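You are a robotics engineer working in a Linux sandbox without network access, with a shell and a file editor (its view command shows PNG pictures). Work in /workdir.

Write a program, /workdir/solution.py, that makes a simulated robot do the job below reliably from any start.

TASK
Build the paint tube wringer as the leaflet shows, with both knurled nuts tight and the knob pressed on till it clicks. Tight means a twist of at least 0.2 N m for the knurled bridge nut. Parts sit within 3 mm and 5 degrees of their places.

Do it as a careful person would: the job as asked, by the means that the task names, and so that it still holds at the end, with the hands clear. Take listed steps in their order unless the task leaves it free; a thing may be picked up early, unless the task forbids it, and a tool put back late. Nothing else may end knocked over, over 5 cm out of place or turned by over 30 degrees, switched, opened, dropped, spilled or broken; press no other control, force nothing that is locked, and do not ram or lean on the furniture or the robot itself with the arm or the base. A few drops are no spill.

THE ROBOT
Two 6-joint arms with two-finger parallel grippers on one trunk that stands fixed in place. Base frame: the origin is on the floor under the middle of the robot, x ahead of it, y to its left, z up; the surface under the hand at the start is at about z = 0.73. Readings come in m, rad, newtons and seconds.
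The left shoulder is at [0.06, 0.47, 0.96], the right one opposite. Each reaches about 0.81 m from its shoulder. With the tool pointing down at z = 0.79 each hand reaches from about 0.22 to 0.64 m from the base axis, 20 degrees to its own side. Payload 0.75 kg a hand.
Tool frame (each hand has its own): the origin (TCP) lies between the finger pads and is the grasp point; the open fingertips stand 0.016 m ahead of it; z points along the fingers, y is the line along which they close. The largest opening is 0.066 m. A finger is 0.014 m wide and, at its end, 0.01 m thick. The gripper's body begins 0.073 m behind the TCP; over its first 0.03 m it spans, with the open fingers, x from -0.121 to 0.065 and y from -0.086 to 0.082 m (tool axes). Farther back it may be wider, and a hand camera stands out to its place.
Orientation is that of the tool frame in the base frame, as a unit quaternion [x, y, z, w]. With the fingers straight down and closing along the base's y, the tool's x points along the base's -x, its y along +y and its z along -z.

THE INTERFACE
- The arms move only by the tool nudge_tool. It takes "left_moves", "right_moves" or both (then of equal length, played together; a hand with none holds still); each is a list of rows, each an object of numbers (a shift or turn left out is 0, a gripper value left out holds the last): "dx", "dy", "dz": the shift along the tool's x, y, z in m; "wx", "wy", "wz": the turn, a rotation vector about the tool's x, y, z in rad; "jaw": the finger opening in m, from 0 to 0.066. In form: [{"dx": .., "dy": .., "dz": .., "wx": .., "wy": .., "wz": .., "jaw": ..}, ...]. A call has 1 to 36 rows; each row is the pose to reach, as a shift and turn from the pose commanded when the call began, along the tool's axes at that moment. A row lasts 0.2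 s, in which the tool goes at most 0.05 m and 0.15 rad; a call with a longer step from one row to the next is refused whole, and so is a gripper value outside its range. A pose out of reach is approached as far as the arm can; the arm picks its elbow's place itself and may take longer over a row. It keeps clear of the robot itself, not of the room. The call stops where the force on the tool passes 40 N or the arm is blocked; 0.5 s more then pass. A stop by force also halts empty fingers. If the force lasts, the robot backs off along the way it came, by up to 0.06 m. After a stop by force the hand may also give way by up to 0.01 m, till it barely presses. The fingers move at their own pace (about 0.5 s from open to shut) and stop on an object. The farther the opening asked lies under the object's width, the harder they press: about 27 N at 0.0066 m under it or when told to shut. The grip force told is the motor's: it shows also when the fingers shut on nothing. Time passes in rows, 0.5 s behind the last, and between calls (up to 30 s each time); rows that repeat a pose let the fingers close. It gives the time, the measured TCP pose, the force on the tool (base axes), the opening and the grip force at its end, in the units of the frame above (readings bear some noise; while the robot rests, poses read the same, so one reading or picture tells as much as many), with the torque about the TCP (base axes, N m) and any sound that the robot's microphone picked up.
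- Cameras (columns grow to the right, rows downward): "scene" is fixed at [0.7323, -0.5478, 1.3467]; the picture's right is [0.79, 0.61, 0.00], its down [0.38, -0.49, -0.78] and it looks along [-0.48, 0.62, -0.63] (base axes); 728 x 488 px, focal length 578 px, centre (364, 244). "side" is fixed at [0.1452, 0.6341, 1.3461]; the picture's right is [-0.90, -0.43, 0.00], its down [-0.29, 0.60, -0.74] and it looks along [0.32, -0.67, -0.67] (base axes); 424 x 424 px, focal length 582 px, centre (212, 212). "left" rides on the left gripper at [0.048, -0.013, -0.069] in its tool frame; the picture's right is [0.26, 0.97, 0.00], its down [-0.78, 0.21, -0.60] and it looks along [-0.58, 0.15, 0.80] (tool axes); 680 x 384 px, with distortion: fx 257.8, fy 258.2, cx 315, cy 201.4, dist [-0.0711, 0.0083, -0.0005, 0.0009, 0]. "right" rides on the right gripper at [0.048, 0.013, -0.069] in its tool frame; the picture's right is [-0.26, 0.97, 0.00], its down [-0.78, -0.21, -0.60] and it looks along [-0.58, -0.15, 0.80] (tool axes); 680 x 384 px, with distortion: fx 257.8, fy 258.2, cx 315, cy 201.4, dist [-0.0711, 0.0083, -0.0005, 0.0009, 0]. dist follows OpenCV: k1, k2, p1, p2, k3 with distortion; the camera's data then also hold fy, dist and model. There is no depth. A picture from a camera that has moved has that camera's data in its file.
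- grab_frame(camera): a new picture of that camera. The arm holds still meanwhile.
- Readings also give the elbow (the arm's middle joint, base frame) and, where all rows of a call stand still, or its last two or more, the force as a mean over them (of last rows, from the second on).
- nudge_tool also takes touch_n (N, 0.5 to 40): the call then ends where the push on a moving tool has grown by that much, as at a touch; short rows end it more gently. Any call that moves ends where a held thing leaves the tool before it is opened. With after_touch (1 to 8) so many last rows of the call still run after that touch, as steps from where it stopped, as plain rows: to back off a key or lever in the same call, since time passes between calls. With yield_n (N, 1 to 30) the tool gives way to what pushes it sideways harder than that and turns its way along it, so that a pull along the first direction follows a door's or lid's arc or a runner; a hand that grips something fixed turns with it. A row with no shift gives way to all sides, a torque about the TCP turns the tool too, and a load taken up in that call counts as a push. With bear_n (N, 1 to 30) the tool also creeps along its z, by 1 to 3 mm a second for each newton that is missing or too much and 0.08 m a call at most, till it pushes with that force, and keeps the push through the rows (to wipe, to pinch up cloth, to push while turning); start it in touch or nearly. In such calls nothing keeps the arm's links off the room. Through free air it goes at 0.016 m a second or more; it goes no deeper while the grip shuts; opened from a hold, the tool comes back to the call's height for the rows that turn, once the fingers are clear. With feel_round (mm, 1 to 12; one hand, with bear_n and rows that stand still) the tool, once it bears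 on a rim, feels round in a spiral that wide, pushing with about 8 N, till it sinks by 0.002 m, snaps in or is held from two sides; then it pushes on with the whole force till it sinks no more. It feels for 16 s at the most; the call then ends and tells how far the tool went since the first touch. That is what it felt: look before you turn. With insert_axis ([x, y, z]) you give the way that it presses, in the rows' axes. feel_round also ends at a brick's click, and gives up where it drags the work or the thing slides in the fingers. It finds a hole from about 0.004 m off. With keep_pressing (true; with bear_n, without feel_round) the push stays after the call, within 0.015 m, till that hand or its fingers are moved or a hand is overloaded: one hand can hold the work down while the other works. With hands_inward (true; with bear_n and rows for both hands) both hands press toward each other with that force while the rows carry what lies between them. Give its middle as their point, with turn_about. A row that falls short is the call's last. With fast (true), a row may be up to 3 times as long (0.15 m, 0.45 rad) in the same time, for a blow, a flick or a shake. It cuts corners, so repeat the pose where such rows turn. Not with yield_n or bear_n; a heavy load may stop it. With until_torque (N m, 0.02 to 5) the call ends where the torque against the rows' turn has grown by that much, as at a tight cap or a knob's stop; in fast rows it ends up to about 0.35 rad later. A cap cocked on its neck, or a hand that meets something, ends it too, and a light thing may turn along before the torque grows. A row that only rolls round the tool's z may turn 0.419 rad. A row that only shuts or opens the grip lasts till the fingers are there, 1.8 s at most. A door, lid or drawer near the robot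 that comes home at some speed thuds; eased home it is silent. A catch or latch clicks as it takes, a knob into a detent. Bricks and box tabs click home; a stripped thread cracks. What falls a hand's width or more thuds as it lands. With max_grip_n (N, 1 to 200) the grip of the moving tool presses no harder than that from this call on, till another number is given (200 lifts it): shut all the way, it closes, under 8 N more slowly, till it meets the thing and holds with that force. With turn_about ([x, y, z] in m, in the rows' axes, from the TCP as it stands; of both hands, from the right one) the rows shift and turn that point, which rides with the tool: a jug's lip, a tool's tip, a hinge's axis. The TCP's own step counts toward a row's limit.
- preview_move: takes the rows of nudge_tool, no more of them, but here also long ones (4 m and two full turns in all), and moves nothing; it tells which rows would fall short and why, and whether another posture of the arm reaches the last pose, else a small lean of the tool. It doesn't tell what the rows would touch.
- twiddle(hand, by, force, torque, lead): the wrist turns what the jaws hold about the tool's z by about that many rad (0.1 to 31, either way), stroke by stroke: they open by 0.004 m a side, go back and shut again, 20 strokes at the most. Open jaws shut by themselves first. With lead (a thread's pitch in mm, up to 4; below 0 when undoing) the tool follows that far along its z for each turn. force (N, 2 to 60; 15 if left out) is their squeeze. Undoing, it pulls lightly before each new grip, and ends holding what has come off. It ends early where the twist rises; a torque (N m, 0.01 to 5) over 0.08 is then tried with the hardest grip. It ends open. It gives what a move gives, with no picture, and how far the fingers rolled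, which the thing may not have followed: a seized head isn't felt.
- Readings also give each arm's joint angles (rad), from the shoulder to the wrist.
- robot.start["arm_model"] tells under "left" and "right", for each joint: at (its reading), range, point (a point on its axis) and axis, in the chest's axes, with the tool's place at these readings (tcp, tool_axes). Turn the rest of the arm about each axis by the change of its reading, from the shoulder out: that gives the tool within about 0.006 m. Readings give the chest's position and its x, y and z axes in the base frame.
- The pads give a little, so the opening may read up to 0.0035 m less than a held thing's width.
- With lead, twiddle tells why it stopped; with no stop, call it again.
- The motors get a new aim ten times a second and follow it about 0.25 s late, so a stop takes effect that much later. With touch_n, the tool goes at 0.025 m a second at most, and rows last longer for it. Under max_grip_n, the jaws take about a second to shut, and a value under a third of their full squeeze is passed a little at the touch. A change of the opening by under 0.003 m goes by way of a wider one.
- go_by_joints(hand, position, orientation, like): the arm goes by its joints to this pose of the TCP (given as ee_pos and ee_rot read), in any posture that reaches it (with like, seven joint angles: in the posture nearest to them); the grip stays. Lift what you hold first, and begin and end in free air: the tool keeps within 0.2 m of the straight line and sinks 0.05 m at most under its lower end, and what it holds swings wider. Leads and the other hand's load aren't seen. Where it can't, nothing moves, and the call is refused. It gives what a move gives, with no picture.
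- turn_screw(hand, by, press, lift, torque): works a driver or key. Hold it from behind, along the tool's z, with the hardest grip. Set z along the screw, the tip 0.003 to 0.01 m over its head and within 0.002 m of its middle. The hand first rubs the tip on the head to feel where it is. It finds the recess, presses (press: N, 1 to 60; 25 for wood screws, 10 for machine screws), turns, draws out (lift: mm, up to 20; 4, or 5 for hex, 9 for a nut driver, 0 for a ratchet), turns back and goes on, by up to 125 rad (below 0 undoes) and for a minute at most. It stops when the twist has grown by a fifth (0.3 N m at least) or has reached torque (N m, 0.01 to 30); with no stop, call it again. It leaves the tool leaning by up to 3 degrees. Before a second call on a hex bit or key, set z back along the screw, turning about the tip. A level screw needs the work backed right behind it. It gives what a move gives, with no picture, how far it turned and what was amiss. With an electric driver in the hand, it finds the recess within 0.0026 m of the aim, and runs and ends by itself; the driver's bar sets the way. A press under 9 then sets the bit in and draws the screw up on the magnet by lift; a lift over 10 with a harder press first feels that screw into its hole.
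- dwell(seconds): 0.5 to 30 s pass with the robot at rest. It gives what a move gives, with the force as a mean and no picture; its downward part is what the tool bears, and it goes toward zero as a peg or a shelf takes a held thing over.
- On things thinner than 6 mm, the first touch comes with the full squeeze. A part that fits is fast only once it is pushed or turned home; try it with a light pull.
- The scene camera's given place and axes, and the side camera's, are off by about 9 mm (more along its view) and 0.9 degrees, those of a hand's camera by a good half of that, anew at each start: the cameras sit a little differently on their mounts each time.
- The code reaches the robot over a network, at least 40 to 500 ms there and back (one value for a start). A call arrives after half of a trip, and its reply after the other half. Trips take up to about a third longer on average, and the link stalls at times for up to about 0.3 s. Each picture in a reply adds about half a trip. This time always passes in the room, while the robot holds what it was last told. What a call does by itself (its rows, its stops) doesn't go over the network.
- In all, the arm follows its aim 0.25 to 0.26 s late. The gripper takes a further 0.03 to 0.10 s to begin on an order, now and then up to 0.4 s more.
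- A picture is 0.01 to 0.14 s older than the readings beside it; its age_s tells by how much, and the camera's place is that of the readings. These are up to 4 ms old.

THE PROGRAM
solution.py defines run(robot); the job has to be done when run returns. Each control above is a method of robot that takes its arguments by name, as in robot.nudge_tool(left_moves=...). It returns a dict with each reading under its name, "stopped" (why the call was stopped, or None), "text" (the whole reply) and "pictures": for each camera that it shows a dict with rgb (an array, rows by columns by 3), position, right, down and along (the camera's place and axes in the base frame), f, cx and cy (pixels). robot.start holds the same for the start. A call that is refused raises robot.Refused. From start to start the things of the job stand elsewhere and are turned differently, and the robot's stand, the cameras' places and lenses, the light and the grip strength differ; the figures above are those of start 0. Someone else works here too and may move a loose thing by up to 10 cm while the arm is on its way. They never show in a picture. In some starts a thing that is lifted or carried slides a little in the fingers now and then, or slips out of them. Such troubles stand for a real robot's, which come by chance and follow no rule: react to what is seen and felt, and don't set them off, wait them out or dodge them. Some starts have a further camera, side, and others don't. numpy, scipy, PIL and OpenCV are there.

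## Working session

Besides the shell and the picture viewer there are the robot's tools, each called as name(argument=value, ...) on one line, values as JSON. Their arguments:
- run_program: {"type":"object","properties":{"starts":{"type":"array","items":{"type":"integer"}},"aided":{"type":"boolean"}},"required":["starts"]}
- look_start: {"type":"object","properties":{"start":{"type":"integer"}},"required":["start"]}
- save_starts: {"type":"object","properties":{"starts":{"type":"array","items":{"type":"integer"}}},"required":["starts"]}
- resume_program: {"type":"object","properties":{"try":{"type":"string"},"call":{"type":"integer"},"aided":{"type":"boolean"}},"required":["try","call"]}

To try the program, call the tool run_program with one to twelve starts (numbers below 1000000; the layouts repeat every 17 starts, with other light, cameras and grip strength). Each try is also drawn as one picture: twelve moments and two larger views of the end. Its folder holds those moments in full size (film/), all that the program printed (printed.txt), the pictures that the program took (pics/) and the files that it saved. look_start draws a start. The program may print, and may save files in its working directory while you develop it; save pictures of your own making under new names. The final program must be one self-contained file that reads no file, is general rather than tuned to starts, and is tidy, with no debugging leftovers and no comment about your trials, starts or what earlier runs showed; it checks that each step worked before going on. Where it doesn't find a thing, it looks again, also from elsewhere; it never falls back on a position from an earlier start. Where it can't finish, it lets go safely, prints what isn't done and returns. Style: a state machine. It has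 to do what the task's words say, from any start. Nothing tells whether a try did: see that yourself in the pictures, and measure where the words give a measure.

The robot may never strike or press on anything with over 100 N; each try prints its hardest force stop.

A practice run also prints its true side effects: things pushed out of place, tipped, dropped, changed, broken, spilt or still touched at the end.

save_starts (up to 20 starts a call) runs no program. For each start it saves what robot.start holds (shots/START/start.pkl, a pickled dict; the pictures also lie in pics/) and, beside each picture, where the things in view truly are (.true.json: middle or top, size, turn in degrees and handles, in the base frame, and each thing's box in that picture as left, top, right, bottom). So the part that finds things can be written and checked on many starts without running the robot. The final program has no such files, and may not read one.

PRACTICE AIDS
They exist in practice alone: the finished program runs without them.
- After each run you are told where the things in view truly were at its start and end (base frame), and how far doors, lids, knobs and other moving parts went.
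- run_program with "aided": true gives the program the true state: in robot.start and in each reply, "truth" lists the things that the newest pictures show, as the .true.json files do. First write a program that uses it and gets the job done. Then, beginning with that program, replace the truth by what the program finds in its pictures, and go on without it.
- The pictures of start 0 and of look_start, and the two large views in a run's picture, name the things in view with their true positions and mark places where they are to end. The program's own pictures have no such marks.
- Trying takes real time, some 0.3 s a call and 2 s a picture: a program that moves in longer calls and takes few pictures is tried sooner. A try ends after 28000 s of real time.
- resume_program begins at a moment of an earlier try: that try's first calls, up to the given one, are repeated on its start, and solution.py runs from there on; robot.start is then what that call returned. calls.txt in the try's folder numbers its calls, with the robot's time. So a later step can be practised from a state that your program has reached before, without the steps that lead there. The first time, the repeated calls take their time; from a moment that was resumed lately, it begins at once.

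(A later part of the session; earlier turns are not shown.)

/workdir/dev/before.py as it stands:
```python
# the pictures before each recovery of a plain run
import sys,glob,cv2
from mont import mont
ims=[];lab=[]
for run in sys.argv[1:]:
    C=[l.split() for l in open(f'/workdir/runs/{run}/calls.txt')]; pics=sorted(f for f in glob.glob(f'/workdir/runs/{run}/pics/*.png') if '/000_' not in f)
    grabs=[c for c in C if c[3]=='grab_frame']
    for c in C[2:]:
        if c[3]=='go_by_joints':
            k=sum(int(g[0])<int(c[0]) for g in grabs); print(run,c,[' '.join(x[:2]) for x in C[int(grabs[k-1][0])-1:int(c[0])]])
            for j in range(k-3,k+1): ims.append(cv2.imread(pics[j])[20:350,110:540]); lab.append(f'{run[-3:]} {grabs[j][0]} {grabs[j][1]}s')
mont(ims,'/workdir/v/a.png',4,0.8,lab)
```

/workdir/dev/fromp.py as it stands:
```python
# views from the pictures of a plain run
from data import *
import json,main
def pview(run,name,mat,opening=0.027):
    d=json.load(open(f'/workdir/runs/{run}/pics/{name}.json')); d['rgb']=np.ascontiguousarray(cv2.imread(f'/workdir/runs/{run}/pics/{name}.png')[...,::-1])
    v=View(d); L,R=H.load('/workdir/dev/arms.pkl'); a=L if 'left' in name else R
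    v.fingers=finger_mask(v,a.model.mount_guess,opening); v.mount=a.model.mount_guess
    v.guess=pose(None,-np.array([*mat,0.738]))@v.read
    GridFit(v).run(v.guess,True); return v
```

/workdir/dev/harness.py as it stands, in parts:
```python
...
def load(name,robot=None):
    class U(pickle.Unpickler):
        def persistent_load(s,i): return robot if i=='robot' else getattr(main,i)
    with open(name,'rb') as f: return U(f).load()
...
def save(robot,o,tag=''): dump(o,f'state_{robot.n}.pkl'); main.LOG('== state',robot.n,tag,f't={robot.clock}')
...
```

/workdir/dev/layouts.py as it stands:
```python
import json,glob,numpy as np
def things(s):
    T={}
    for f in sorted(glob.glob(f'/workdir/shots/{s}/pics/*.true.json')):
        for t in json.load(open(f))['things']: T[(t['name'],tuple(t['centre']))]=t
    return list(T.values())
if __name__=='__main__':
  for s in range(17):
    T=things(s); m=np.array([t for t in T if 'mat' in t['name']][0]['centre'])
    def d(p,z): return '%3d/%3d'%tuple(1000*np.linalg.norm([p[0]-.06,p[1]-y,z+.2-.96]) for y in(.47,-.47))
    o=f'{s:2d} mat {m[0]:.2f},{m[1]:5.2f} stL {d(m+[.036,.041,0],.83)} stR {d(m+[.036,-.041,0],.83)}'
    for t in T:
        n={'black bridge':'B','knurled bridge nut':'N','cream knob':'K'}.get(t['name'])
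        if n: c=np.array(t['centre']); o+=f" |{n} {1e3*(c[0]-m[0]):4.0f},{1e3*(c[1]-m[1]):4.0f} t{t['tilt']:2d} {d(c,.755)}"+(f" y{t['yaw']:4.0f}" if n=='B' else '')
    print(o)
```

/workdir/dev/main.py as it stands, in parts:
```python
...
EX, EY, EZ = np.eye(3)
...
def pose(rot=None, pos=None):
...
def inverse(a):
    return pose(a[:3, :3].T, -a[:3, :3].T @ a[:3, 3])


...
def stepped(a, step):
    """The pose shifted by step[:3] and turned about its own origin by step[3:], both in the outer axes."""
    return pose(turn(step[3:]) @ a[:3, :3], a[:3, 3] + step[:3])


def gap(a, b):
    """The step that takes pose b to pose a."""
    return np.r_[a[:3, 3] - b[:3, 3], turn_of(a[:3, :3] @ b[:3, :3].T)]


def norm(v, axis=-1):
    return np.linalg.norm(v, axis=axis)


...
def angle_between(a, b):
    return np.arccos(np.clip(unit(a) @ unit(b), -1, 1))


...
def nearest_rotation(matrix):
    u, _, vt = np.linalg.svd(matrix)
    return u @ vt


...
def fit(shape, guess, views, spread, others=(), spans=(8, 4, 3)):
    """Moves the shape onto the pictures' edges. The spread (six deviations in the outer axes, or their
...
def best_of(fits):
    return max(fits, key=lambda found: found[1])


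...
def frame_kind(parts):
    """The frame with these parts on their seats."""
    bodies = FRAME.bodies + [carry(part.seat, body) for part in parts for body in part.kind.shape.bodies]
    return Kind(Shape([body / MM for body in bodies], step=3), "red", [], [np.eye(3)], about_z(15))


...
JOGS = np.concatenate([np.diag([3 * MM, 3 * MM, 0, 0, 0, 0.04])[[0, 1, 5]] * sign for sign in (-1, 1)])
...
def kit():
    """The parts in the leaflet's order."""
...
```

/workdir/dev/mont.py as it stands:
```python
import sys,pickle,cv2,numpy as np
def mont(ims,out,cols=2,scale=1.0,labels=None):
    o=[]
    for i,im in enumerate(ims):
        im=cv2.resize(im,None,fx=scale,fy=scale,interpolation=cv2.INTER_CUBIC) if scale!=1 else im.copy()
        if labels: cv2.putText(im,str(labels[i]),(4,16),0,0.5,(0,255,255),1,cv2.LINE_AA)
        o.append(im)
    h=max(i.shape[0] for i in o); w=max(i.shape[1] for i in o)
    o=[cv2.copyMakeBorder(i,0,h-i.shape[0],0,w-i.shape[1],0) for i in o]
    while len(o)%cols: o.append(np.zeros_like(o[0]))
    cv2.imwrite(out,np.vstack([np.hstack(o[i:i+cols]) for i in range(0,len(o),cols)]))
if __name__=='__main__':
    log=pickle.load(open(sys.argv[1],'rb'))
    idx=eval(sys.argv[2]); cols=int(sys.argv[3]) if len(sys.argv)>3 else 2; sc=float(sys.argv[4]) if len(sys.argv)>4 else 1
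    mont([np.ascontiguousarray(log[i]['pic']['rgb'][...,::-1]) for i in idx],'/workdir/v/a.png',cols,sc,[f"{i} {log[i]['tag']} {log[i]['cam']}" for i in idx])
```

run_program(starts=[204,205,206,207,208,209,210,211,212,213,214,215])

```text
start 204: the program ran to its end; ended at 1599 s after 808 calls; force stops 0; side effects: none; picture: runs/060_start204/film.png
truly, at the start (base frame, m): steel drive roller middle [0.33, 0.193, 0.753], turned 0.0 degrees; brass roller middle [0.43, 0.205, 0.753], turned 0.0 degrees; black bridge middle [0.416, -0.229, 0.742], turned 139.0 degrees; knurled bridge nut middle [0.492, 0.107, 0.745], turned -39.0 degrees; knurled bridge nut middle [0.276, -0.217, 0.745], turned -24.0 degrees; cream knob middle [0.283, 0.055, 0.749], turned -49.0 degrees; wringer frame middle [0.392, 0.03, 0.784], turned -90.0 degrees; wringer work mat middle [0.39, 0.03, 0.743], turned -90.0 degrees; wringer leaflet middle [0.701, -0.055, 0.863], turned -95.0 degrees
truly, at the end (base frame, m): steel drive roller middle [0.41, 0.017, 0.776], turned 0.0 degrees; brass roller middle [0.41, 0.029, 0.797], turned -1.0 degrees; black bridge middle [0.417, 0.028, 0.812], turned -90.0 degrees; knurled bridge nut middle [0.427, 0.068, 0.828], turned 161.0 degrees; knurled bridge nut middle [0.427, -0.012, 0.828], turned 85.0 degrees; cream knob middle [0.41, -0.037, 0.776], turned 180.0 degrees
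Trouble: stopped in row 12 (left hand): the held thing left the tool; the commanded pose is now the measured one
The left nut is tight, at a twist of 0.33 N m.
Trouble: stopped in row 18 (right hand): the held thing left the tool; the commanded pose is now the measured one
The right nut is tight, at a twist of 0.28 N m.
The wringer is built.

start 205: the program ran to its end; ended at 1403 s after 784 calls; force stops 0; side effects: none; picture: runs/060_start205/film.png
truly, at the start (base frame, m): steel drive roller middle [0.38, 0.193, 0.753], turned 0.0 degrees; brass roller middle [0.48, 0.205, 0.753], turned 0.0 degrees; black bridge middle [0.439, -0.191, 0.745], turned 120.0 degrees; knurled bridge nut middle [0.325, -0.029, 0.745], turned 34.0 degrees; knurled bridge nut middle [0.561, -0.05, 0.745], turned -42.0 degrees; cream knob middle [0.543, 0.115, 0.749], turned 130.0 degrees; wringer frame middle [0.443, 0.03, 0.784], turned -90.0 degrees; wringer work mat middle [0.44, 0.03, 0.743], turned -90.0 degrees
truly, at the end (base frame, m): steel drive roller middle [0.462, 0.011, 0.776], turned -1.0 degrees; brass roller middle [0.463, 0.023, 0.797], turned -2.0 degrees; black bridge middle [0.47, 0.023, 0.812], turned -92.0 degrees; knurled bridge nut middle [0.481, 0.062, 0.828], turned 92.0 degrees; knurled bridge nut middle [0.478, -0.018, 0.828], turned -63.0 degrees; cream knob middle [0.461, -0.042, 0.776], turned -1.0 degrees
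The left nut is tight, at a twist of 0.45 N m.
The right nut is tight, at a twist of 0.30 N m.
The wringer is built.

start 206: the program ran to its end; ended at 1354 s after 820 calls; force stops 0; side effects: none; picture: runs/060_start206/film.png
truly, at the start (base frame, m): steel drive roller middle [0.43, 0.243, 0.753], turned 0.0 degrees; brass roller middle [0.53, 0.255, 0.753], turned 0.0 degrees; black bridge middle [0.395, -0.186, 0.738], turned -7.0 degrees; knurled bridge nut middle [0.596, 0.234, 0.745], turned -30.0 degrees; knurled bridge nut middle [0.346, -0.103, 0.745], turned 99.0 degrees; cream knob middle [0.637, -0.026, 0.749], turned 9.0 degrees; wringer frame middle [0.493, 0.08, 0.784], turned -90.0 degrees; wringer work mat middle [0.49, 0.08, 0.743], turned -90.0 degrees
truly, at the end (base frame, m): steel drive roller middle [0.512, 0.067, 0.776], turned -2.0 degrees; brass roller middle [0.513, 0.078, 0.797], turned -2.0 degrees; black bridge middle [0.519, 0.077, 0.812], turned -93.0 degrees; knurled bridge nut middle [0.531, 0.117, 0.828], turned 6.0 degrees; knurled bridge nut middle [0.528, 0.037, 0.828], turned 96.0 degrees; cream knob middle [0.51, 0.013, 0.776], turned 178.0 degrees
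The left nut is tight, at a twist of 0.43 N m.
The right nut is tight, at a twist of 0.33 N m.
The wringer is built.

start 207: the program ran to its end; ended at 1586 s after 824 calls; force stops 0; side effects: none; picture: runs/060_start207/film.png
truly, at the start (base frame, m): steel drive roller middle [0.28, 0.193, 0.753], turned 0.0 degrees; brass roller middle [0.38, 0.205, 0.753], turned 0.0 degrees; black bridge middle [0.46, 0.037, 0.745], turned 67.0 degrees; knurled bridge nut middle [0.214, -0.218, 0.745], turned -92.0 degrees; knurled bridge nut middle [0.303, -0.12, 0.745], turned 69.0 degrees; cream knob middle [0.397, -0.085, 0.749], turned -129.0 degrees; wringer frame middle [0.343, 0.03, 0.784], turned -90.0 degrees; wringer work mat middle [0.34, 0.03, 0.743], turned -90.0 degrees; wringer leaflet middle [0.637, 0.118, 0.863], turned -89.0 degrees
truly, at the end (base frame, m): steel drive roller middle [0.36, 0.036, 0.776], turned 11.0 degrees; brass roller middle [0.357, 0.047, 0.797], turned 11.0 degrees; black bridge middle [0.364, 0.048, 0.812], turned -78.0 degrees; knurled bridge nut middle [0.382, 0.01, 0.828], turned -158.0 degrees; knurled bridge nut middle [0.366, 0.089, 0.828], turned -125.0 degrees; cream knob middle [0.37, -0.017, 0.776], turned 11.0 degrees
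The left nut is tight, at a twist of 0.28 N m.
Trouble: stopped in row 14 (right hand): the held thing left the tool; the commanded pose is now the measured one
The right nut is tight, at a twist of 0.38 N m.
The wringer is built.

start 208: the program ran to its end; ended at 1510 s after 760 calls; force stops 0; side effects: none; picture: runs/060_start208/film.png
truly, at the start (base frame, m): steel drive roller middle [0.329, 0.243, 0.753], turned 0.0 degrees; brass roller middle [0.429, 0.255, 0.753], turned 0.0 degrees; black bridge middle [0.485, -0.026, 0.745], turned -20.0 degrees; knurled bridge nut middle [0.378, -0.126, 0.745], turned 38.0 degrees; knurled bridge nut middle [0.244, -0.077, 0.745], turned 97.0 degrees; cream knob middle [0.292, 0.021, 0.749], turned 163.0 degrees; wringer frame middle [0.392, 0.08, 0.784], turned -90.0 degrees; wringer work mat middle [0.39, 0.08, 0.743], turned -90.0 degrees; wringer leaflet middle [0.693, 0.116, 0.863], turned -88.0 degrees
truly, at the end (base frame, m): steel drive roller middle [0.409, 0.071, 0.776], turned 0.0 degrees; brass roller middle [0.409, 0.082, 0.797], turned 0.0 degrees; black bridge middle [0.415, 0.081, 0.812], turned -89.0 degrees; knurled bridge nut middle [0.426, 0.042, 0.828], turned 103.0 degrees; knurled bridge nut middle [0.425, 0.122, 0.828], turned -69.0 degrees; cream knob middle [0.409, 0.017, 0.776], turned 0.0 degrees; wringer frame middle [0.391, 0.082, 0.784], turned -90.0 degrees
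Trouble: the left nut does not take its thread
The left nut is tight, at a twist of 0.38 N m.
The right nut is tight, at a twist of 0.31 N m.
The wringer is built.

start 209: the program ran to its end; ended at 1239 s after 628 calls; force stops 0; side effects: none; picture: runs/060_start209/film.png
truly, at the start (base frame, m): steel drive roller middle [0.279, 0.293, 0.753], turned 0.0 degrees; brass roller middle [0.379, 0.305, 0.753], turned 0.0 degrees; black bridge middle [0.373, -0.01, 0.747], turned -79.0 degrees; knurled bridge nut middle [0.476, -0.028, 0.745], turned 47.0 degrees; knurled bridge nut middle [0.278, -0.016, 0.745], turned -6.0 degrees; cream knob middle [0.298, -0.143, 0.744], turned -23.0 degrees; wringer frame middle [0.342, 0.13, 0.784], turned -90.0 degrees; wringer work mat middle [0.34, 0.13, 0.743], turned -90.0 degrees; wringer leaflet middle [0.652, 0.098, 0.863], turned -96.0 degrees
truly, at the end (base frame, m): steel drive roller middle [0.361, 0.119, 0.776], turned 0.0 degrees; brass roller middle [0.361, 0.129, 0.797], turned 0.0 degrees; black bridge middle [0.368, 0.129, 0.812], turned -90.0 degrees; knurled bridge nut middle [0.377, 0.089, 0.828], turned 104.0 degrees; knurled bridge nut middle [0.378, 0.169, 0.828], turned 27.0 degrees; cream knob middle [0.361, 0.065, 0.776], turned 0.0 degrees; wringer frame middle [0.343, 0.13, 0.784], turned -90.0 degrees; wringer work mat middle [0.34, 0.13, 0.743], turned -90.0 degrees
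The left nut is tight, at a twist of 0.33 N m.
The right nut is tight, at a twist of 0.27 N m.
The wringer is built.

start 210: the program ran to its end; ended at 1795 s after 869 calls; force stops 0; side effects: none; picture: runs/060_start210/film.png
truly, at the start (base frame, m): steel drive roller middle [0.38, 0.193, 0.753], turned 0.0 degrees; brass roller middle [0.48, 0.205, 0.753], turned 0.0 degrees; black bridge middle [0.303, -0.209, 0.742], turned 88.0 degrees; knurled bridge nut middle [0.322, 0.147, 0.745], turned 22.0 degrees; knurled bridge nut middle [0.563, -0.081, 0.745], turned -40.0 degrees; cream knob middle [0.313, 0.01, 0.749], turned 80.0 degrees; wringer frame middle [0.442, 0.03, 0.784], turned -90.0 degrees; wringer work mat middle [0.44, 0.03, 0.743], turned -90.0 degrees
truly, at the end (base frame, m): steel drive roller middle [0.463, 0.012, 0.776], turned -2.0 degrees; brass roller middle [0.464, 0.023, 0.797], turned -2.0 degrees; black bridge middle [0.471, 0.022, 0.812], turned -92.0 degrees; knurled bridge nut middle [0.482, 0.062, 0.828], turned 64.0 degrees; knurled bridge nut middle [0.479, -0.018, 0.828], turned -15.0 degrees; cream knob middle [0.461, -0.042, 0.776], turned 178.0 degrees
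Trouble: the left nut does not take its thread
The left nut is tight, at a twist of 0.48 N m.
The right nut is tight, at a twist of 0.35 N m.
The wringer is built.

start 211: the program ran to its end; ended at 1289 s after 750 calls; force stops 0; side effects: none; picture: runs/060_start211/film.png
truly, at the start (base frame, m): steel drive roller middle [0.38, 0.093, 0.753], turned 0.0 degrees; brass roller middle [0.48, 0.105, 0.753], turned 0.0 degrees; black bridge middle [0.461, -0.232, 0.747], turned -80.0 degrees; knurled bridge nut middle [0.475, -0.337, 0.741], turned -36.0 degrees; knurled bridge nut middle [0.587, -0.089, 0.745], turned -122.0 degrees; cream knob middle [0.31, -0.27, 0.749], turned 89.0 degrees; wringer frame middle [0.443, -0.07, 0.784], turned -90.0 degrees; wringer work mat middle [0.44, -0.07, 0.743], turned -90.0 degrees
truly, at the end (base frame, m): steel drive roller middle [0.46, -0.081, 0.776], turned -1.0 degrees; brass roller middle [0.46, -0.069, 0.797], turned -1.0 degrees; black bridge middle [0.468, -0.07, 0.812], turned -91.0 degrees; knurled bridge nut middle [0.477, -0.11, 0.828], turned 38.0 degrees; knurled bridge nut middle [0.478, -0.03, 0.828], turned -73.0 degrees; cream knob middle [0.459, -0.135, 0.776], turned 179.0 degrees
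The left nut is tight, at a twist of 0.45 N m.
The right nut is tight, at a twist of 0.46 N m.
The wringer is built.

start 212: the program ran to its end; ended at 1263 s after 680 calls; force stops 0; side effects: none; picture: runs/060_start212/film.png
truly, at the start (base frame, m): steel drive roller middle [0.279, 0.293, 0.753], turned 0.0 degrees; brass roller middle [0.379, 0.305, 0.753], turned 0.0 degrees; black bridge middle [0.434, -0.037, 0.748], turned -172.0 degrees; knurled bridge nut middle [0.447, 0.026, 0.745], turned -90.0 degrees; knurled bridge nut middle [0.339, 0.033, 0.745], turned -81.0 degrees; cream knob middle [0.412, -0.101, 0.749], turned -175.0 degrees; wringer frame middle [0.342, 0.13, 0.784], turned -90.0 degrees; wringer work mat middle [0.34, 0.13, 0.743], turned -90.0 degrees; wringer leaflet middle [0.658, 0.078, 0.863], turned -100.0 degrees
truly, at the end (base frame, m): steel drive roller middle [0.36, 0.12, 0.776], turned 0.0 degrees; brass roller middle [0.36, 0.131, 0.797], turned 0.0 degrees; black bridge middle [0.366, 0.131, 0.812], turned -90.0 degrees; knurled bridge nut middle [0.377, 0.09, 0.828], turned 81.0 degrees; knurled bridge nut middle [0.376, 0.17, 0.828], turned -19.0 degrees; cream knob middle [0.36, 0.066, 0.776], turned 0.0 degrees; wringer frame middle [0.342, 0.13, 0.784], turned -90.0 degrees; wringer work mat middle [0.34, 0.13, 0.743], turned -90.0 degrees
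The left nut is tight, at a twist of 0.27 N m.
The right nut is tight, at a twist of 0.28 N m.
The wringer is built.

start 213: the program ran to its end; ended at 1543 s after 776 calls; force stops 0; side effects: none; picture: runs/060_start213/film.png
truly, at the start (base frame, m): steel drive roller middle [0.43, 0.343, 0.753], turned 0.0 degrees; brass roller middle [0.53, 0.355, 0.753], turned 0.0 degrees; black bridge middle [0.575, -0.037, 0.745], turned -164.0 degrees; knurled bridge nut middle [0.643, 0.254, 0.745], turned 104.0 degrees; knurled bridge nut middle [0.455, -0.068, 0.745], turned 31.0 degrees; cream knob middle [0.371, -0.073, 0.749], turned -129.0 degrees; wringer frame middle [0.493, 0.18, 0.784], turned -90.0 degrees; wringer work mat middle [0.49, 0.18, 0.743], turned -90.0 degrees
truly, at the end (base frame, m): steel drive roller middle [0.508, 0.169, 0.776], turned -1.0 degrees; brass roller middle [0.508, 0.18, 0.797], turned -1.0 degrees; black bridge middle [0.516, 0.18, 0.812], turned -91.0 degrees; knurled bridge nut middle [0.526, 0.22, 0.828], turned 166.0 degrees; knurled bridge nut middle [0.525, 0.14, 0.828], turned 102.0 degrees; cream knob middle [0.507, 0.115, 0.776], turned -1.0 degrees; wringer frame middle [0.491, 0.18, 0.784], turned -91.0 degrees; wringer work mat middle [0.49, 0.18, 0.743], turned -90.0 degrees
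The left nut is tight, at a twist of 0.35 N m.
The right nut is tight, at a twist of 0.28 N m.
The wringer is built.

start 214: the program ran to its end; ended at 1150 s after 622 calls; force stops 0; side effects: none; picture: runs/060_start214/film.png
truly, at the start (base frame, m): steel drive roller middle [0.43, 0.343, 0.753], turned 0.0 degrees; brass roller middle [0.53, 0.355, 0.753], turned 0.0 degrees; black bridge middle [0.508, 0.063, 0.745], turned -180.0 degrees; knurled bridge nut middle [0.579, 0.142, 0.745], turned -96.0 degrees; knurled bridge nut middle [0.507, -0.114, 0.737], turned 44.0 degrees; cream knob middle [0.424, -0.121, 0.741], turned 114.0 degrees; wringer frame middle [0.493, 0.18, 0.784], turned -90.0 degrees; wringer work mat middle [0.49, 0.18, 0.743], turned -90.0 degrees
truly, at the end (base frame, m): steel drive roller middle [0.51, 0.168, 0.776], turned 0.0 degrees; brass roller middle [0.51, 0.179, 0.797], turned 0.0 degrees; black bridge middle [0.518, 0.178, 0.812], turned -90.0 degrees; knurled bridge nut middle [0.528, 0.219, 0.828], turned 174.0 degrees; knurled bridge nut middle [0.527, 0.139, 0.828], turned 139.0 degrees; cream knob middle [0.51, 0.114, 0.776], turned 0.0 degrees; wringer frame middle [0.493, 0.179, 0.784], turned -91.0 degrees; wringer work mat middle [0.491, 0.18, 0.743], turned -90.0 degrees
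The left nut is tight, at a twist of 0.48 N m.
The right nut is tight, at a twist of 0.37 N m.
The wringer is built.

start 215: the program ran to its end; ended at 1538 s after 793 calls; force stops 0; side effects: none; picture: runs/060_start215/film.png
truly, at the start (base frame, m): steel drive roller middle [0.43, 0.143, 0.753], turned 0.0 degrees; brass roller middle [0.53, 0.155, 0.753], turned 0.0 degrees; black bridge middle [0.509, -0.171, 0.746], turned 122.0 degrees; knurled bridge nut middle [0.599, -0.097, 0.745], turned 52.0 degrees; knurled bridge nut middle [0.347, -0.053, 0.745], turned 133.0 degrees; cream knob middle [0.597, -0.182, 0.749], turned -157.0 degrees; wringer frame middle [0.493, -0.02, 0.784], turned -90.0 degrees; wringer work mat middle [0.49, -0.02, 0.743], turned -90.0 degrees
truly, at the end (base frame, m): steel drive roller middle [0.508, -0.033, 0.776], turned 0.0 degrees; brass roller middle [0.508, -0.021, 0.797], turned 0.0 degrees; black bridge middle [0.515, -0.021, 0.812], turned -91.0 degrees; knurled bridge nut middle [0.525, -0.062, 0.828], turned 55.0 degrees; knurled bridge nut middle [0.526, 0.018, 0.828], turned -162.0 degrees; cream knob middle [0.509, -0.087, 0.776], turned -180.0 degrees
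The left nut is tight, at a twist of 0.33 N m.
The right nut is tight, at a twist of 0.33 N m.
The wringer is built.
```

```bash
cd /workdir; cp solution.py dev/good_060.py; cp -r src src_060; cd dev; export PYTHONPATH=.:$PYTHONPATH; python3 before.py 060_start208 060_start210 060_start204 060_start207 | cut -c1-260
```

```text
060_start208 ['236', '498.7', 's', 'go_by_joints'] ['228 488.1', '229 489.8', '230 491.0', '231 492.1', '232 493.3', '233 494.5', '234 495.7', '235 497.7', '236 498.7']
060_start210 ['243', '543.0', 's', 'go_by_joints'] ['236 532.8', '237 534.7', '238 536.0', '239 537.3', '240 538.7', '241 540.0', '242 541.9', '243 543.0']
060_start204 ['212', '456.2', 's', 'go_by_joints'] ['207 446.0', '208 449.6', '209 451.1', '210 452.4', '211 455.2', '212 456.2']
060_start204 ['458', '956.9', 's', 'go_by_joints'] ['453 945.8', '454 950.3', '455 951.8', '456 953.0', '457 956.0', '458 956.9']
060_start207 ['538', '1026.2', 's', 'go_by_joints'] ['533 1015.6', '534 1019.5', '535 1021.1', '536 1022.3', '537 1025.2', '538 1026.2']
```

View /workdir/v/a.png

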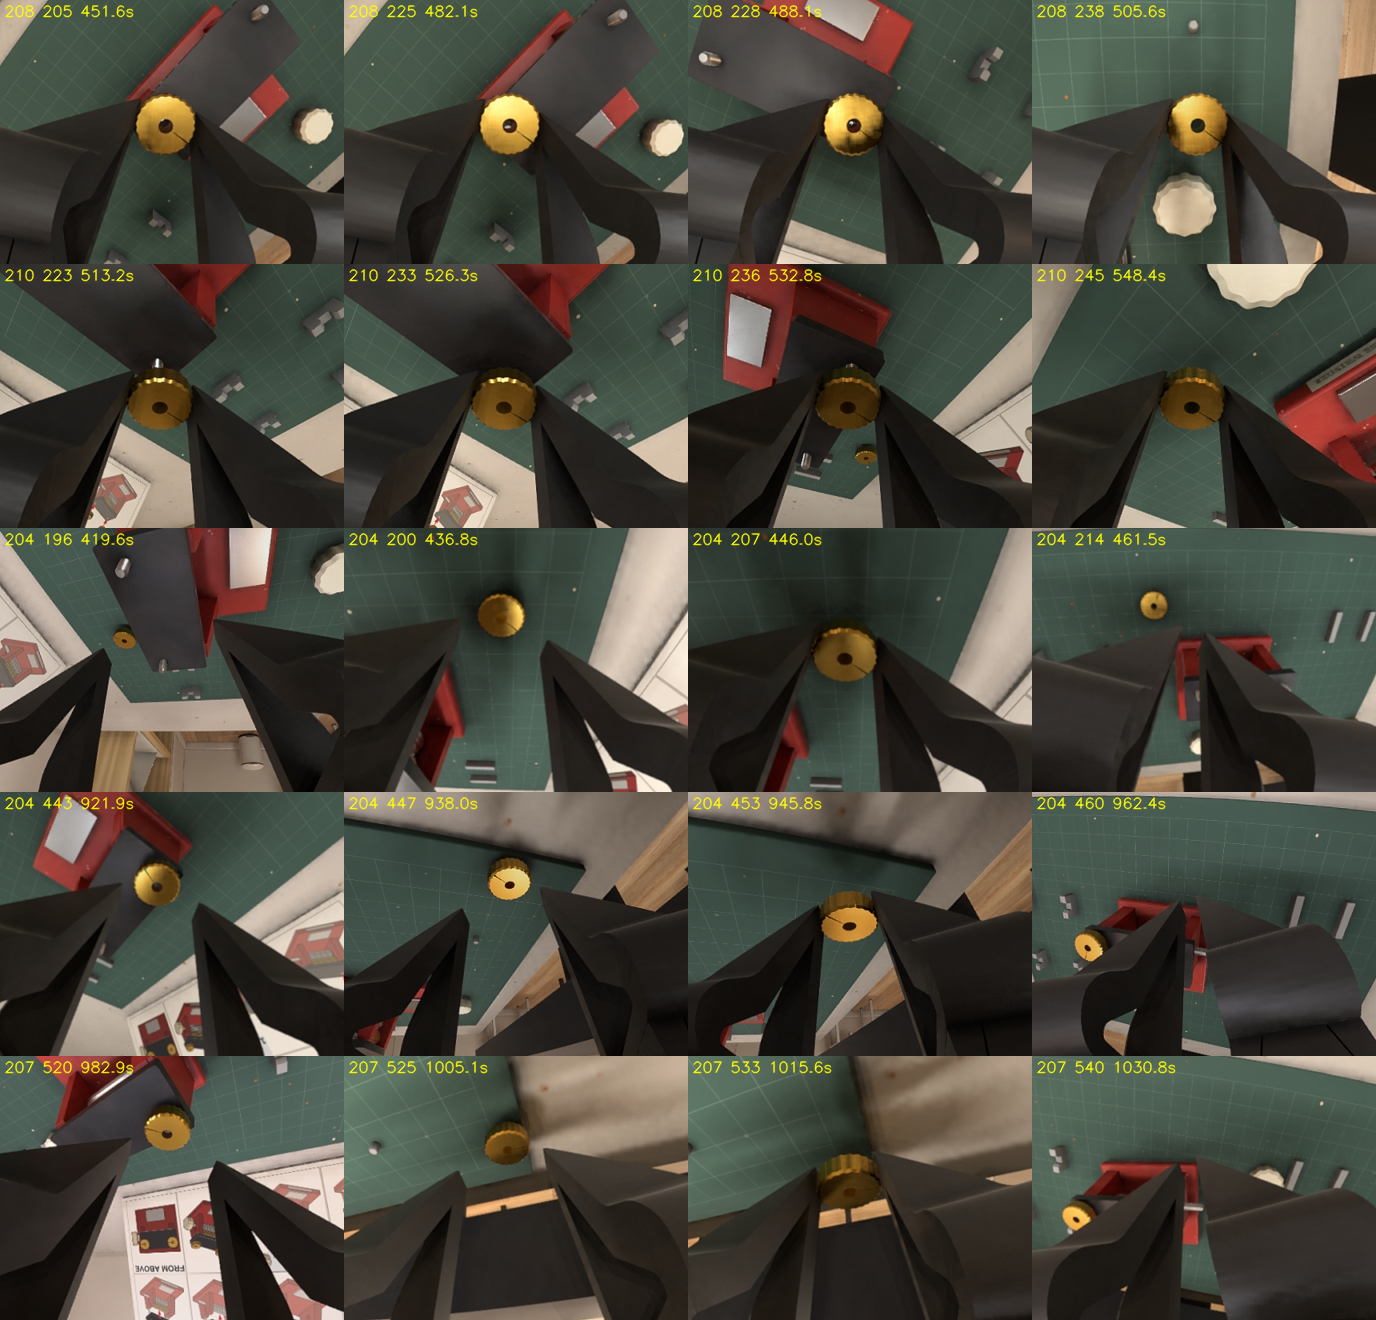

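View /workdir/runs/060_start207/film.png

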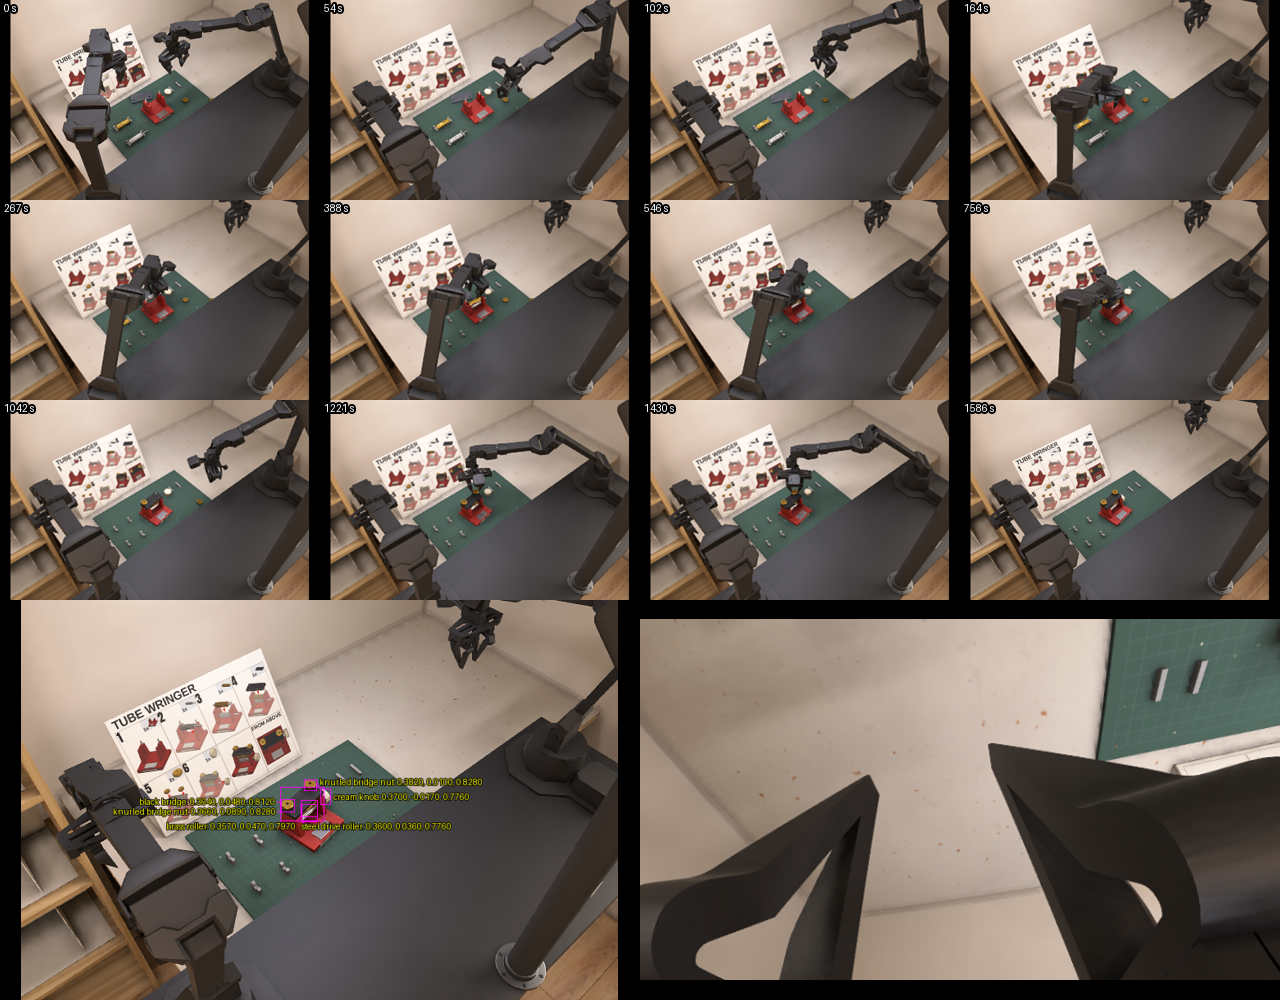

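```bash
cd /workdir/dev; export PYTHONPATH=.:$PYTHONPATH; cat > /tmp/g3.py <<'E'
from fromp import *
import layouts,sys
run=sys.argv[1]; s=int(run.split('start')[-1]); K=kit(); fk=frame_kind(K[:3])
m=np.array([t for t in layouts.things(s%17) if 'mat' in t['name']][0]['centre'])
C=[l.split() for l in open(f'/workdir/runs/{run}/calls.txt')]; grabs=[c for c in C if c[3]=='grab_frame']
pics=sorted(f for f in glob.glob(f'/workdir/runs/{run}/pics/*.png') if '/000_' not in f)
F=np.eye(4)
for g,p in zip(grabs,pics):
    if float(g[1])<float(sys.argv[2]): continue
    v=pview(run,p.split('/')[-1][:-4],m[:2],0.04)
    if not v.located: continue
    F2,sc=best_of([fit(fk.shape,stepped(F,j),[v],main.FLAT,(),(14,9,5,3)) for j in [0*JOGS[0],*(2*JOGS)]])
    if sc>0.5: F=F2; print(g[0],g[1],p[-13:-4],H.fmt(F),round(sc,2),end=' | ')
E
timeout 280 python3 /tmp/g3.py 060_start207 480
```

```text
218 481.0 /251_left <-0.2,0.2,-0.0 y-0 t0> 0.55 | 251 559.4 /287_left <-0.1,1.0,-0.0 y1 t0> 0.51 | 327 717.0 /368_left <-2.3,7.2,-0.0 y6 t0> 0.6 | 379 795.4 /421_left <-2.8,8.2,-0.0 y9 t0> 0.53 | 495 949.5 /541_left <-4.1,10.9,-0.0 y9 t0> 0.6 | 505 962.6 /551_left <-4.1,11.0,-0.0 y9 t0> 0.59 | 520 982.9 /567_left <-4.2,11.1,-0.0 y9 t0> 0.63 | 557 1077.4 /605_left <-3.6,10.6,-0.0 y9 t0> 0.61 | 561 1088.7 /609_left <-3.8,10.7,-0.0 y9 t0> 0.63 | 563 1091.3 /611_left <-4.1,10.7,-0.0 y9 t0> 0.58 | 565 1095.8 /613_left <-4.1,10.8,-0.0 y9 t0> 0.53 | 571 1107.6 /620_left <-1.8,12.3,-0.0 y11 t0> 0.78 | 584 1149.8 633_right <-3.8,11.0,-0.0 y9 t0> 0.53 | 588 1154.3 637_right <-3.8,10.9,-0.0 y9 t0> 0.53 | 594 1161.1 644_right <-3.8,10.9,-0.0 y9 t0> 0.53 | 607 1176.4 657_right <-3.8,10.9,-0.0 y9 t0> 0.52 | 611 1186.3 661_right <-3.7,10.8,-0.0 y10 t0> 0.5 | 629 1230.2 680_right <-3.5,10.9,-0.0 y10 t0> 0.5 | 662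 1314.5 714_right <-2.1,10.6,-0.0 y11 t0> 0.53 | 681 1359.8 734_right <-1.9,11.0,-0.0 y12 t0> 0.54 | 715 1412.1 768_right <-2.0,11.2,-0.0 y12 t0> 0.53 | 734 1443.0 788_right <-2.0,11.2,-0.0 y12 t0> 0.5 | 777 1501.5 831_right <-1.9,11.0,-0.0 y11 t0> 0.58 | 
```

```bash
cd /workdir; ls runs/060_start207/film; python3 -c "
from PIL import Image
a=Image.open('runs/060_start207/film.png').convert('RGB').crop((200,740,440,880)).resize((960,560),Image.BICUBIC)
b=Image.open('start0/pics/000_scene.png').convert('RGB')
m=Image.new('RGB',(960,560+488)); m.paste(a,(0,0)); m.paste(b,(0,560)); m.save('v/a.png')"
```

```text
00_0s.png
01_54s.png
02_102s.png
03_164s.png
04_267s.png
05_388s.png
06_546s.png
07_756s.png
08_1042s.png
09_1221s.png
10_1430s.png
11_1586s.png
```

View /workdir/v/a.png

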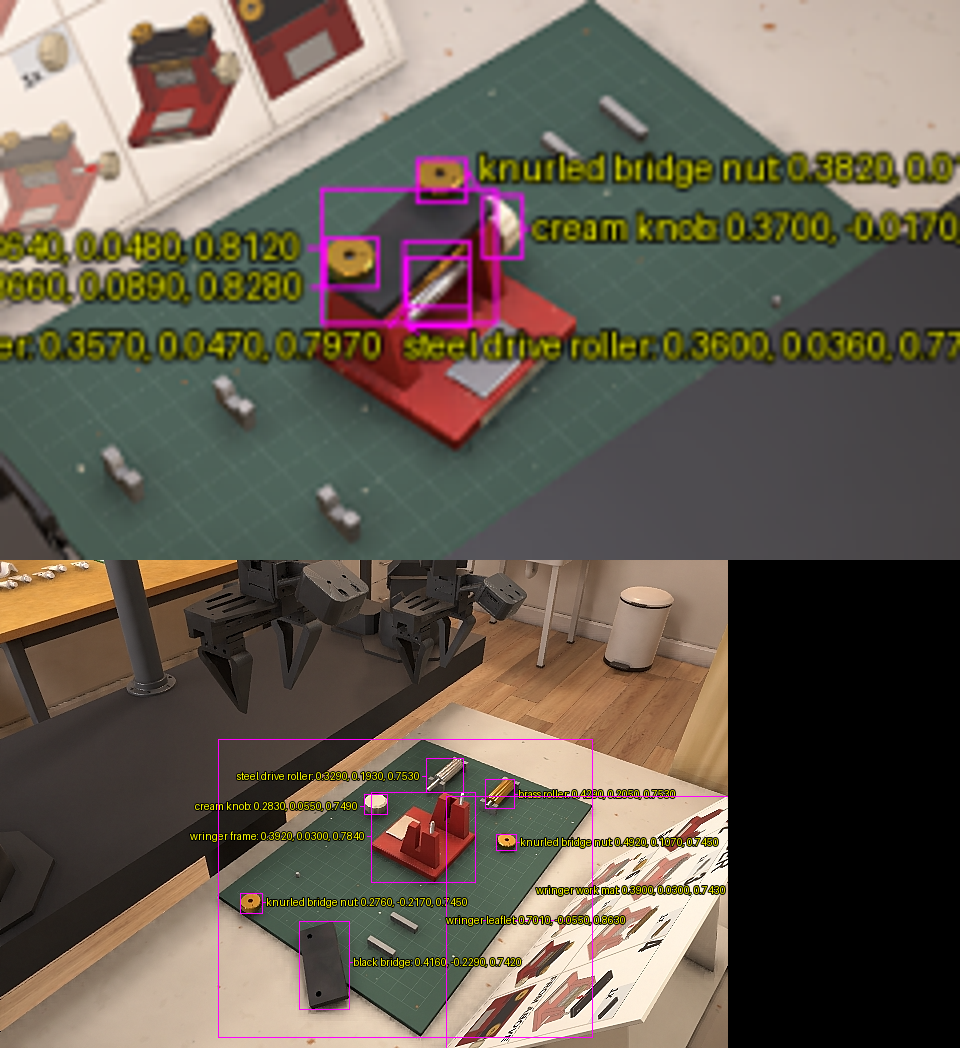

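```bash
cd /workdir; cat > /tmp/fs.py <<'E'
import glob,re
# first strokes in logged runs with bearing
for f in sorted(glob.glob('runs/053*/log.txt')+glob.glob('runs/059*/log.txt')):
    L=open(f).read().splitlines(); last=None
    for i,l in enumerate(L):
        if ' threaded ' in l and any('stroke' in x for x in L[i+1:i+4]):
            out=[]
            for x in L[i+1:i+9]:
                m=re.match(r'\d+ stroke (\S+) \S+ \[(.*?)\|',x)
                if m: out.append(m[1]+':'+m[2])
                elif out: break
            arc=next(x for x in L[i:] if ' arc ' in x)
            sl=[x for x in L[i-6:i] if 'slide' in x][-1]
            print(f[5:18],arc.split(None,1)[1],'|',sl.split(None,2)[2],'|',' ; '.join(out))
E
python3 /tmp/fs.py; cd dev; export PYTHONPATH=.:$PYTHONPATH; cat > /tmp/g4.py <<'E'
from fromp import *
import layouts,sys
for run in sorted(glob.glob('/workdir/runs/060*')):
    C=[l.split() for l in open(f'{run}/calls.txt')]; grabs=[c for c in C if c[3]=='grab_frame']
    pics=sorted(f for f in glob.glob(f'{run}/pics/*.json') if '/000_' not in f and 'true' not in f)
    def tool(p):
        d=json.load(open(p)); cam=pose(nearest_rotation(np.c_[d['right'],d['down'],d['along']]),d['position']); return cam@inverse(M[p.split('_')[-1][:-5]])
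    M={}
    for side in('left','right'):
        d=json.load(open(f'{run}/pics/000_{side}.json')); L,R=H.load('/workdir/dev/arms.pkl'); M[side]=(L if side=='left' else R).model.mount_guess
    T=[tool(p) for p in pics]; out=[]
    for k in range(40,len(T)-1):
        n=int(grabs[k+1][0])-int(grabs[k][0]); g=gap(T[k+1],T[k]); h=gap(T[k],T[k-1])
        if n<=6 and norm(g[3:])>0.5 and norm(g[:3])<0.04 and norm(h[3:])<0.15 and -0.02<h[2]<-0.005:
            out.append(f'{grabs[k][0]} {pics[k][-9:-5]} n{n} dz {g[2]*1e3:.1f} lean {np.degrees(angle_between(T[k][:3,2],-EZ)):.0f}')
    print(run[-3:],out)
E
python3 /tmp/g4.py
```

```text
053_start173/ arc 41 20 | 6.8 [0.261 -0.355 6.04] | 1.89:-0.6 0.8 4.3 ; 3.78:-0.0 0.8 4.0 ; 5.4:0.1 0.1 3.8
053_start173/ arc 26 20 | 6.8 [-0.0874 -0.65 6.16] | 1.89:-0.8 0.6 -0.5
053_start173/ arc 28 15 | 10.8 [-0.482 -0.186 6.32] | 1.89:-0.4 -0.5 3.5 ; 3.65:0.0 0.2 3.5
053_start179/ arc 43 10 | 6.8 [-0.0954 0.232 6.25] | 1.89:-0.1 0.1 3.8 ; 3.78:-0.1 0.4 3.8 ; 5.67:-0.0 -0.1 3.7
053_start179/ arc 22 30 | 4.3 [-0.147 -0.0783 5.74] | 1.89:-5.0 -2.9 -4.8
053_start181/ arc 14 35 | 6.3 [-0.177 0.432 5.79] | 1.75:-0.1 -0.7 4.0
053_start185/ arc 14 35 | 6.3 [-0.598 0.514 6.11] | 1.76:0.1 1.1 3.5
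053_start185/ arc 20 15 | 10.8 [-0.0248 -0.23 6.05] | 1.89:-0.8 -1.0 -5.9 ; 2.57:-0.3 -0.9 -5.8
059_start1038 arc 24 5 | 4.3 [-0.0802 0.326 6.34] | 1.89:-0.3 -1.1 3.9 ; 3.1:-0.5 -0.9 3.7
059_start1038 arc 16 35 | 4.8 [0.427 -0.048 6.36] | 1.89:-0.0 0.2 3.7 ; 2.03:0.3 0.3 4.0
059_start149/ arc 43 10 | 6.8 [0.0266 0.362 6.27] | 1.89:-0.1 0.3 3.6 ; 3.78:0.3 0.3 3.6 ; 5.67:0.1 -0.1 3.5
059_start149/ arc 41 0 | 2.8 [0.0017 -0.583 6.89] | 1.89:-0.5 0.4 2.5 ; 3.78:-0.0 0.2 2.1 ; 5.4:-0.2 -0.1 2.3
059_start186/ arc 42 5 | 0.8 [0.443 -0.448 6.76] | 1.89:-0.1 0.4 4.0 ; 3.78:0.1 0.3 3.6 ; 5.54:0.1 0.5 3.7
059_start186/ arc 41 0 | 2.3 [-0.371 -0.24 6.75] | 1.89:-0.1 0.1 2.7 ; 3.78:0.0 0.4 2.7 ; 5.4:0.5 -0.3 2.5
059_start195/ arc 44 20 | 2.8 [-0.132 -0.711 6.52] | 0.81:-0.7 -0.2 3.7
059_start195/ arc 41 5 | 6.3 [-0.185 -0.425 6.55] | 1.89:-0.6 0.2 4.1 ; 3.78:-0.2 0.4 4.2 ; 5.4:0.3 0.1 3.9
204 ['279 left n5 dz -1.3 lean 5', '512 ight n4 dz -0.3 lean 19']
205 ['227 left n4 dz -0.6 lean 5', '434 ight n4 dz 4.0 lean 32']
206 ['271 left n4 dz -5.0 lean 18', '510 left n3 dz -9.3 lean 36']
207 ['228 left n5 dz -3.5 lean 19', '607 ight n4 dz -2.9 lean 11']
208 ['225 left n3 dz 0.8 lean 22', '305 left n5 dz -0.7 lean 1']
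209 ['233 left n5 dz -2.1 lean 15', '405 left n5 dz 1.3 lean 26']
210 ['233 left n3 dz 5.7 lean 0', '315 left n4 dz 2.7 lean 1', '540 ight n4 dz 4.6 lean 28']
211 ['286 ight n4 dz -13.3 lean 26', '553 ight n3 dz -1.0 lean 7']
212 ['214 left n5 dz -0.6 lean 10', '443 left n5 dz -0.9 lean 4']
213 ['251 left n5 dz -4.0 lean 22', '460 left n4 dz -6.8 lean 33']
214 ['235 left n5 dz -2.5 lean 10', '426 left n4 dz 2.3 lean 2']
215 ['246 left n3 dz -3.6 lean 36', '494 ight n3 dz -6.7 lean 37']
```

```bash
cd /workdir; grep -n "def gap" -A4 src/10_geometry.py; for s in 173 179 185; do echo == $s; grep -n "threaded" runs/053_start$s/log.txt | sed -n 5p | cut -d: -f1 | while read n; do sed -n "$((n-5)),$((n+12))p" runs/053_start$s/log.txt | cut -c1-110; done; done
```

```text
72:def gap(a, b):
73-    """The step that takes pose b to pose a."""
74-    return np.r_[a[:3, 3] - b[:3, 3], turn_of(a[:3, :3] @ b[:3, :3].T)]
75-
76-
== 173
444 slide 8.8 [-0.09 -0.000693 9.63]
444   settle [0.0896 0.00875 0] 0.09
445 slide 6.8 [-0.0874 -0.65 6.16]
446 load right nut [0.1 -0.0 0.1|0.1 -0.0 -0.0] 0.832 0.833 0.0261
446 frame [-0.2 -0.1 -0.1|-0.0 0.0 -0.2] 0.619
446 threaded [0.0272 -0.413 6.27] 0.349
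447 == state 447 run_nut_down right nut t=826.4
447 arc 26 20
448 stroke 1.89 6 [-0.8 0.6 -0.5|-0.3 0.2 -0.0] 26.1 0.03 False
448 TROUBLE the right nut came up off its stud
448 == state 448 recover right nut t=830.2
451 relay 18.2
451 lay right nut <-105.0,-75.0,-0.0 y165 t0>
454 load right nut [-0.0 0.3 0.6|-0.4 -0.0 -0.0] 0.8 0.821 0.0261
457 laid [-0.8 0.7 0.6|0.3 -0.0 -0.1]
493   candidates <-0.6,6.0,-0.0 y5 t0> 0.512
493 found frame <-0.6,6.0,-0.0 y5 t0> 0.512
493   candidates <-106.8,-73.9,-0.0 y-0 t0> 0.705
== 179
438 slide 6.3 [0.18 -0.326 7.16]
438   settle [-0.18 0.326 0] 0.372
439 slide 4.3 [-0.147 -0.0783 5.74]
440 load right nut [0.0 0.1 0.0|-0.1 0.2 0.0] 0.757 0.76 0.0262
440 frame [0.0 0.2 -0.1|0.0 0.0 0.0] 0.59
440 threaded [-0.0336 0.00307 6.07] 0.47
441 == state 441 run_nut_down right nut t=979.4
441 arc 22 30
442 stroke 1.89 6 [-5.0 -2.9 -4.8|0.4 0.2 -1.1] 25.5 0.06 False
443 frame [-2.5 -1.7 0.2|-0.1 0.0 -2.6] 0.688
443 measure right nut [-0.0 0.0 -0.1|-0.1 -0.0 0.0] 0.773
446   settle [0.978 0.284 -2.13] 1.02
447   settle [-1.37 2.85 -2.29] 3.17
448   settle [0.958 -1.39 0.301] 1.68
449   settle [0.86 -0.842 1.69] 1.2
449   settle [0.86 -0.842 1.69] 1.2
450   settle [0.335 -0.958 1.69] 1.01
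453 stroke 1.89 5.6 [-0.5 -1.6 4.1|-0.0 -0.4 -0.5] 26.3 0.09 False
== 185
527 slide 12.8 [-0.0562 -0.21 7.17]
527   settle [0.0555 0.21 0] 0.217
528 slide 10.8 [-0.0248 -0.23 6.05]
529 load right nut [0.1 0.0 -0.1|0.1 -0.1 -0.0] 0.798 0.807 0.0262
529 frame [0.1 -0.1 -0.1|0.0 -0.0 -0.0] 0.648
529 threaded [-0.0559 -0.243 5.94] 0.236
530 == state 530 run_nut_down right nut t=914.1
530 arc 20 15
531 stroke 1.89 6 [-0.8 -1.0 -5.9|-0.3 0.4 -0.2] 25.7 0.04 False
532 stroke 2.57 5.89 [-0.3 -0.9 -5.8|-0.4 0.4 -0.0] 25.7 0.08 False
535   settle [-0.0247 -0.317 -2.26] 0.318
536   settle [-0.258 -0.423 -1.88] 0.495
537   settle [-0.474 -0.31 -0.759] 0.566
540 stroke 1.89 5.59 [1.8 -1.1 3.8|0.2 -0.2 -0.3] 26 0.05 False
541 stroke 2.57 5.48 [1.9 -1.5 3.7|-0.0 -0.1 -0.3] 26 0.06 False
544   settle [0.302 -0.575 -0.675] 0.649
547 stroke 1.89 5.18 [1.8 -1.3 -0.1|0.1 -0.0 -0.2] 25.6 0.07 False
548 frame [0.4 -1.3 0.0|-0.0 -0.0 0.6] 0.577
```

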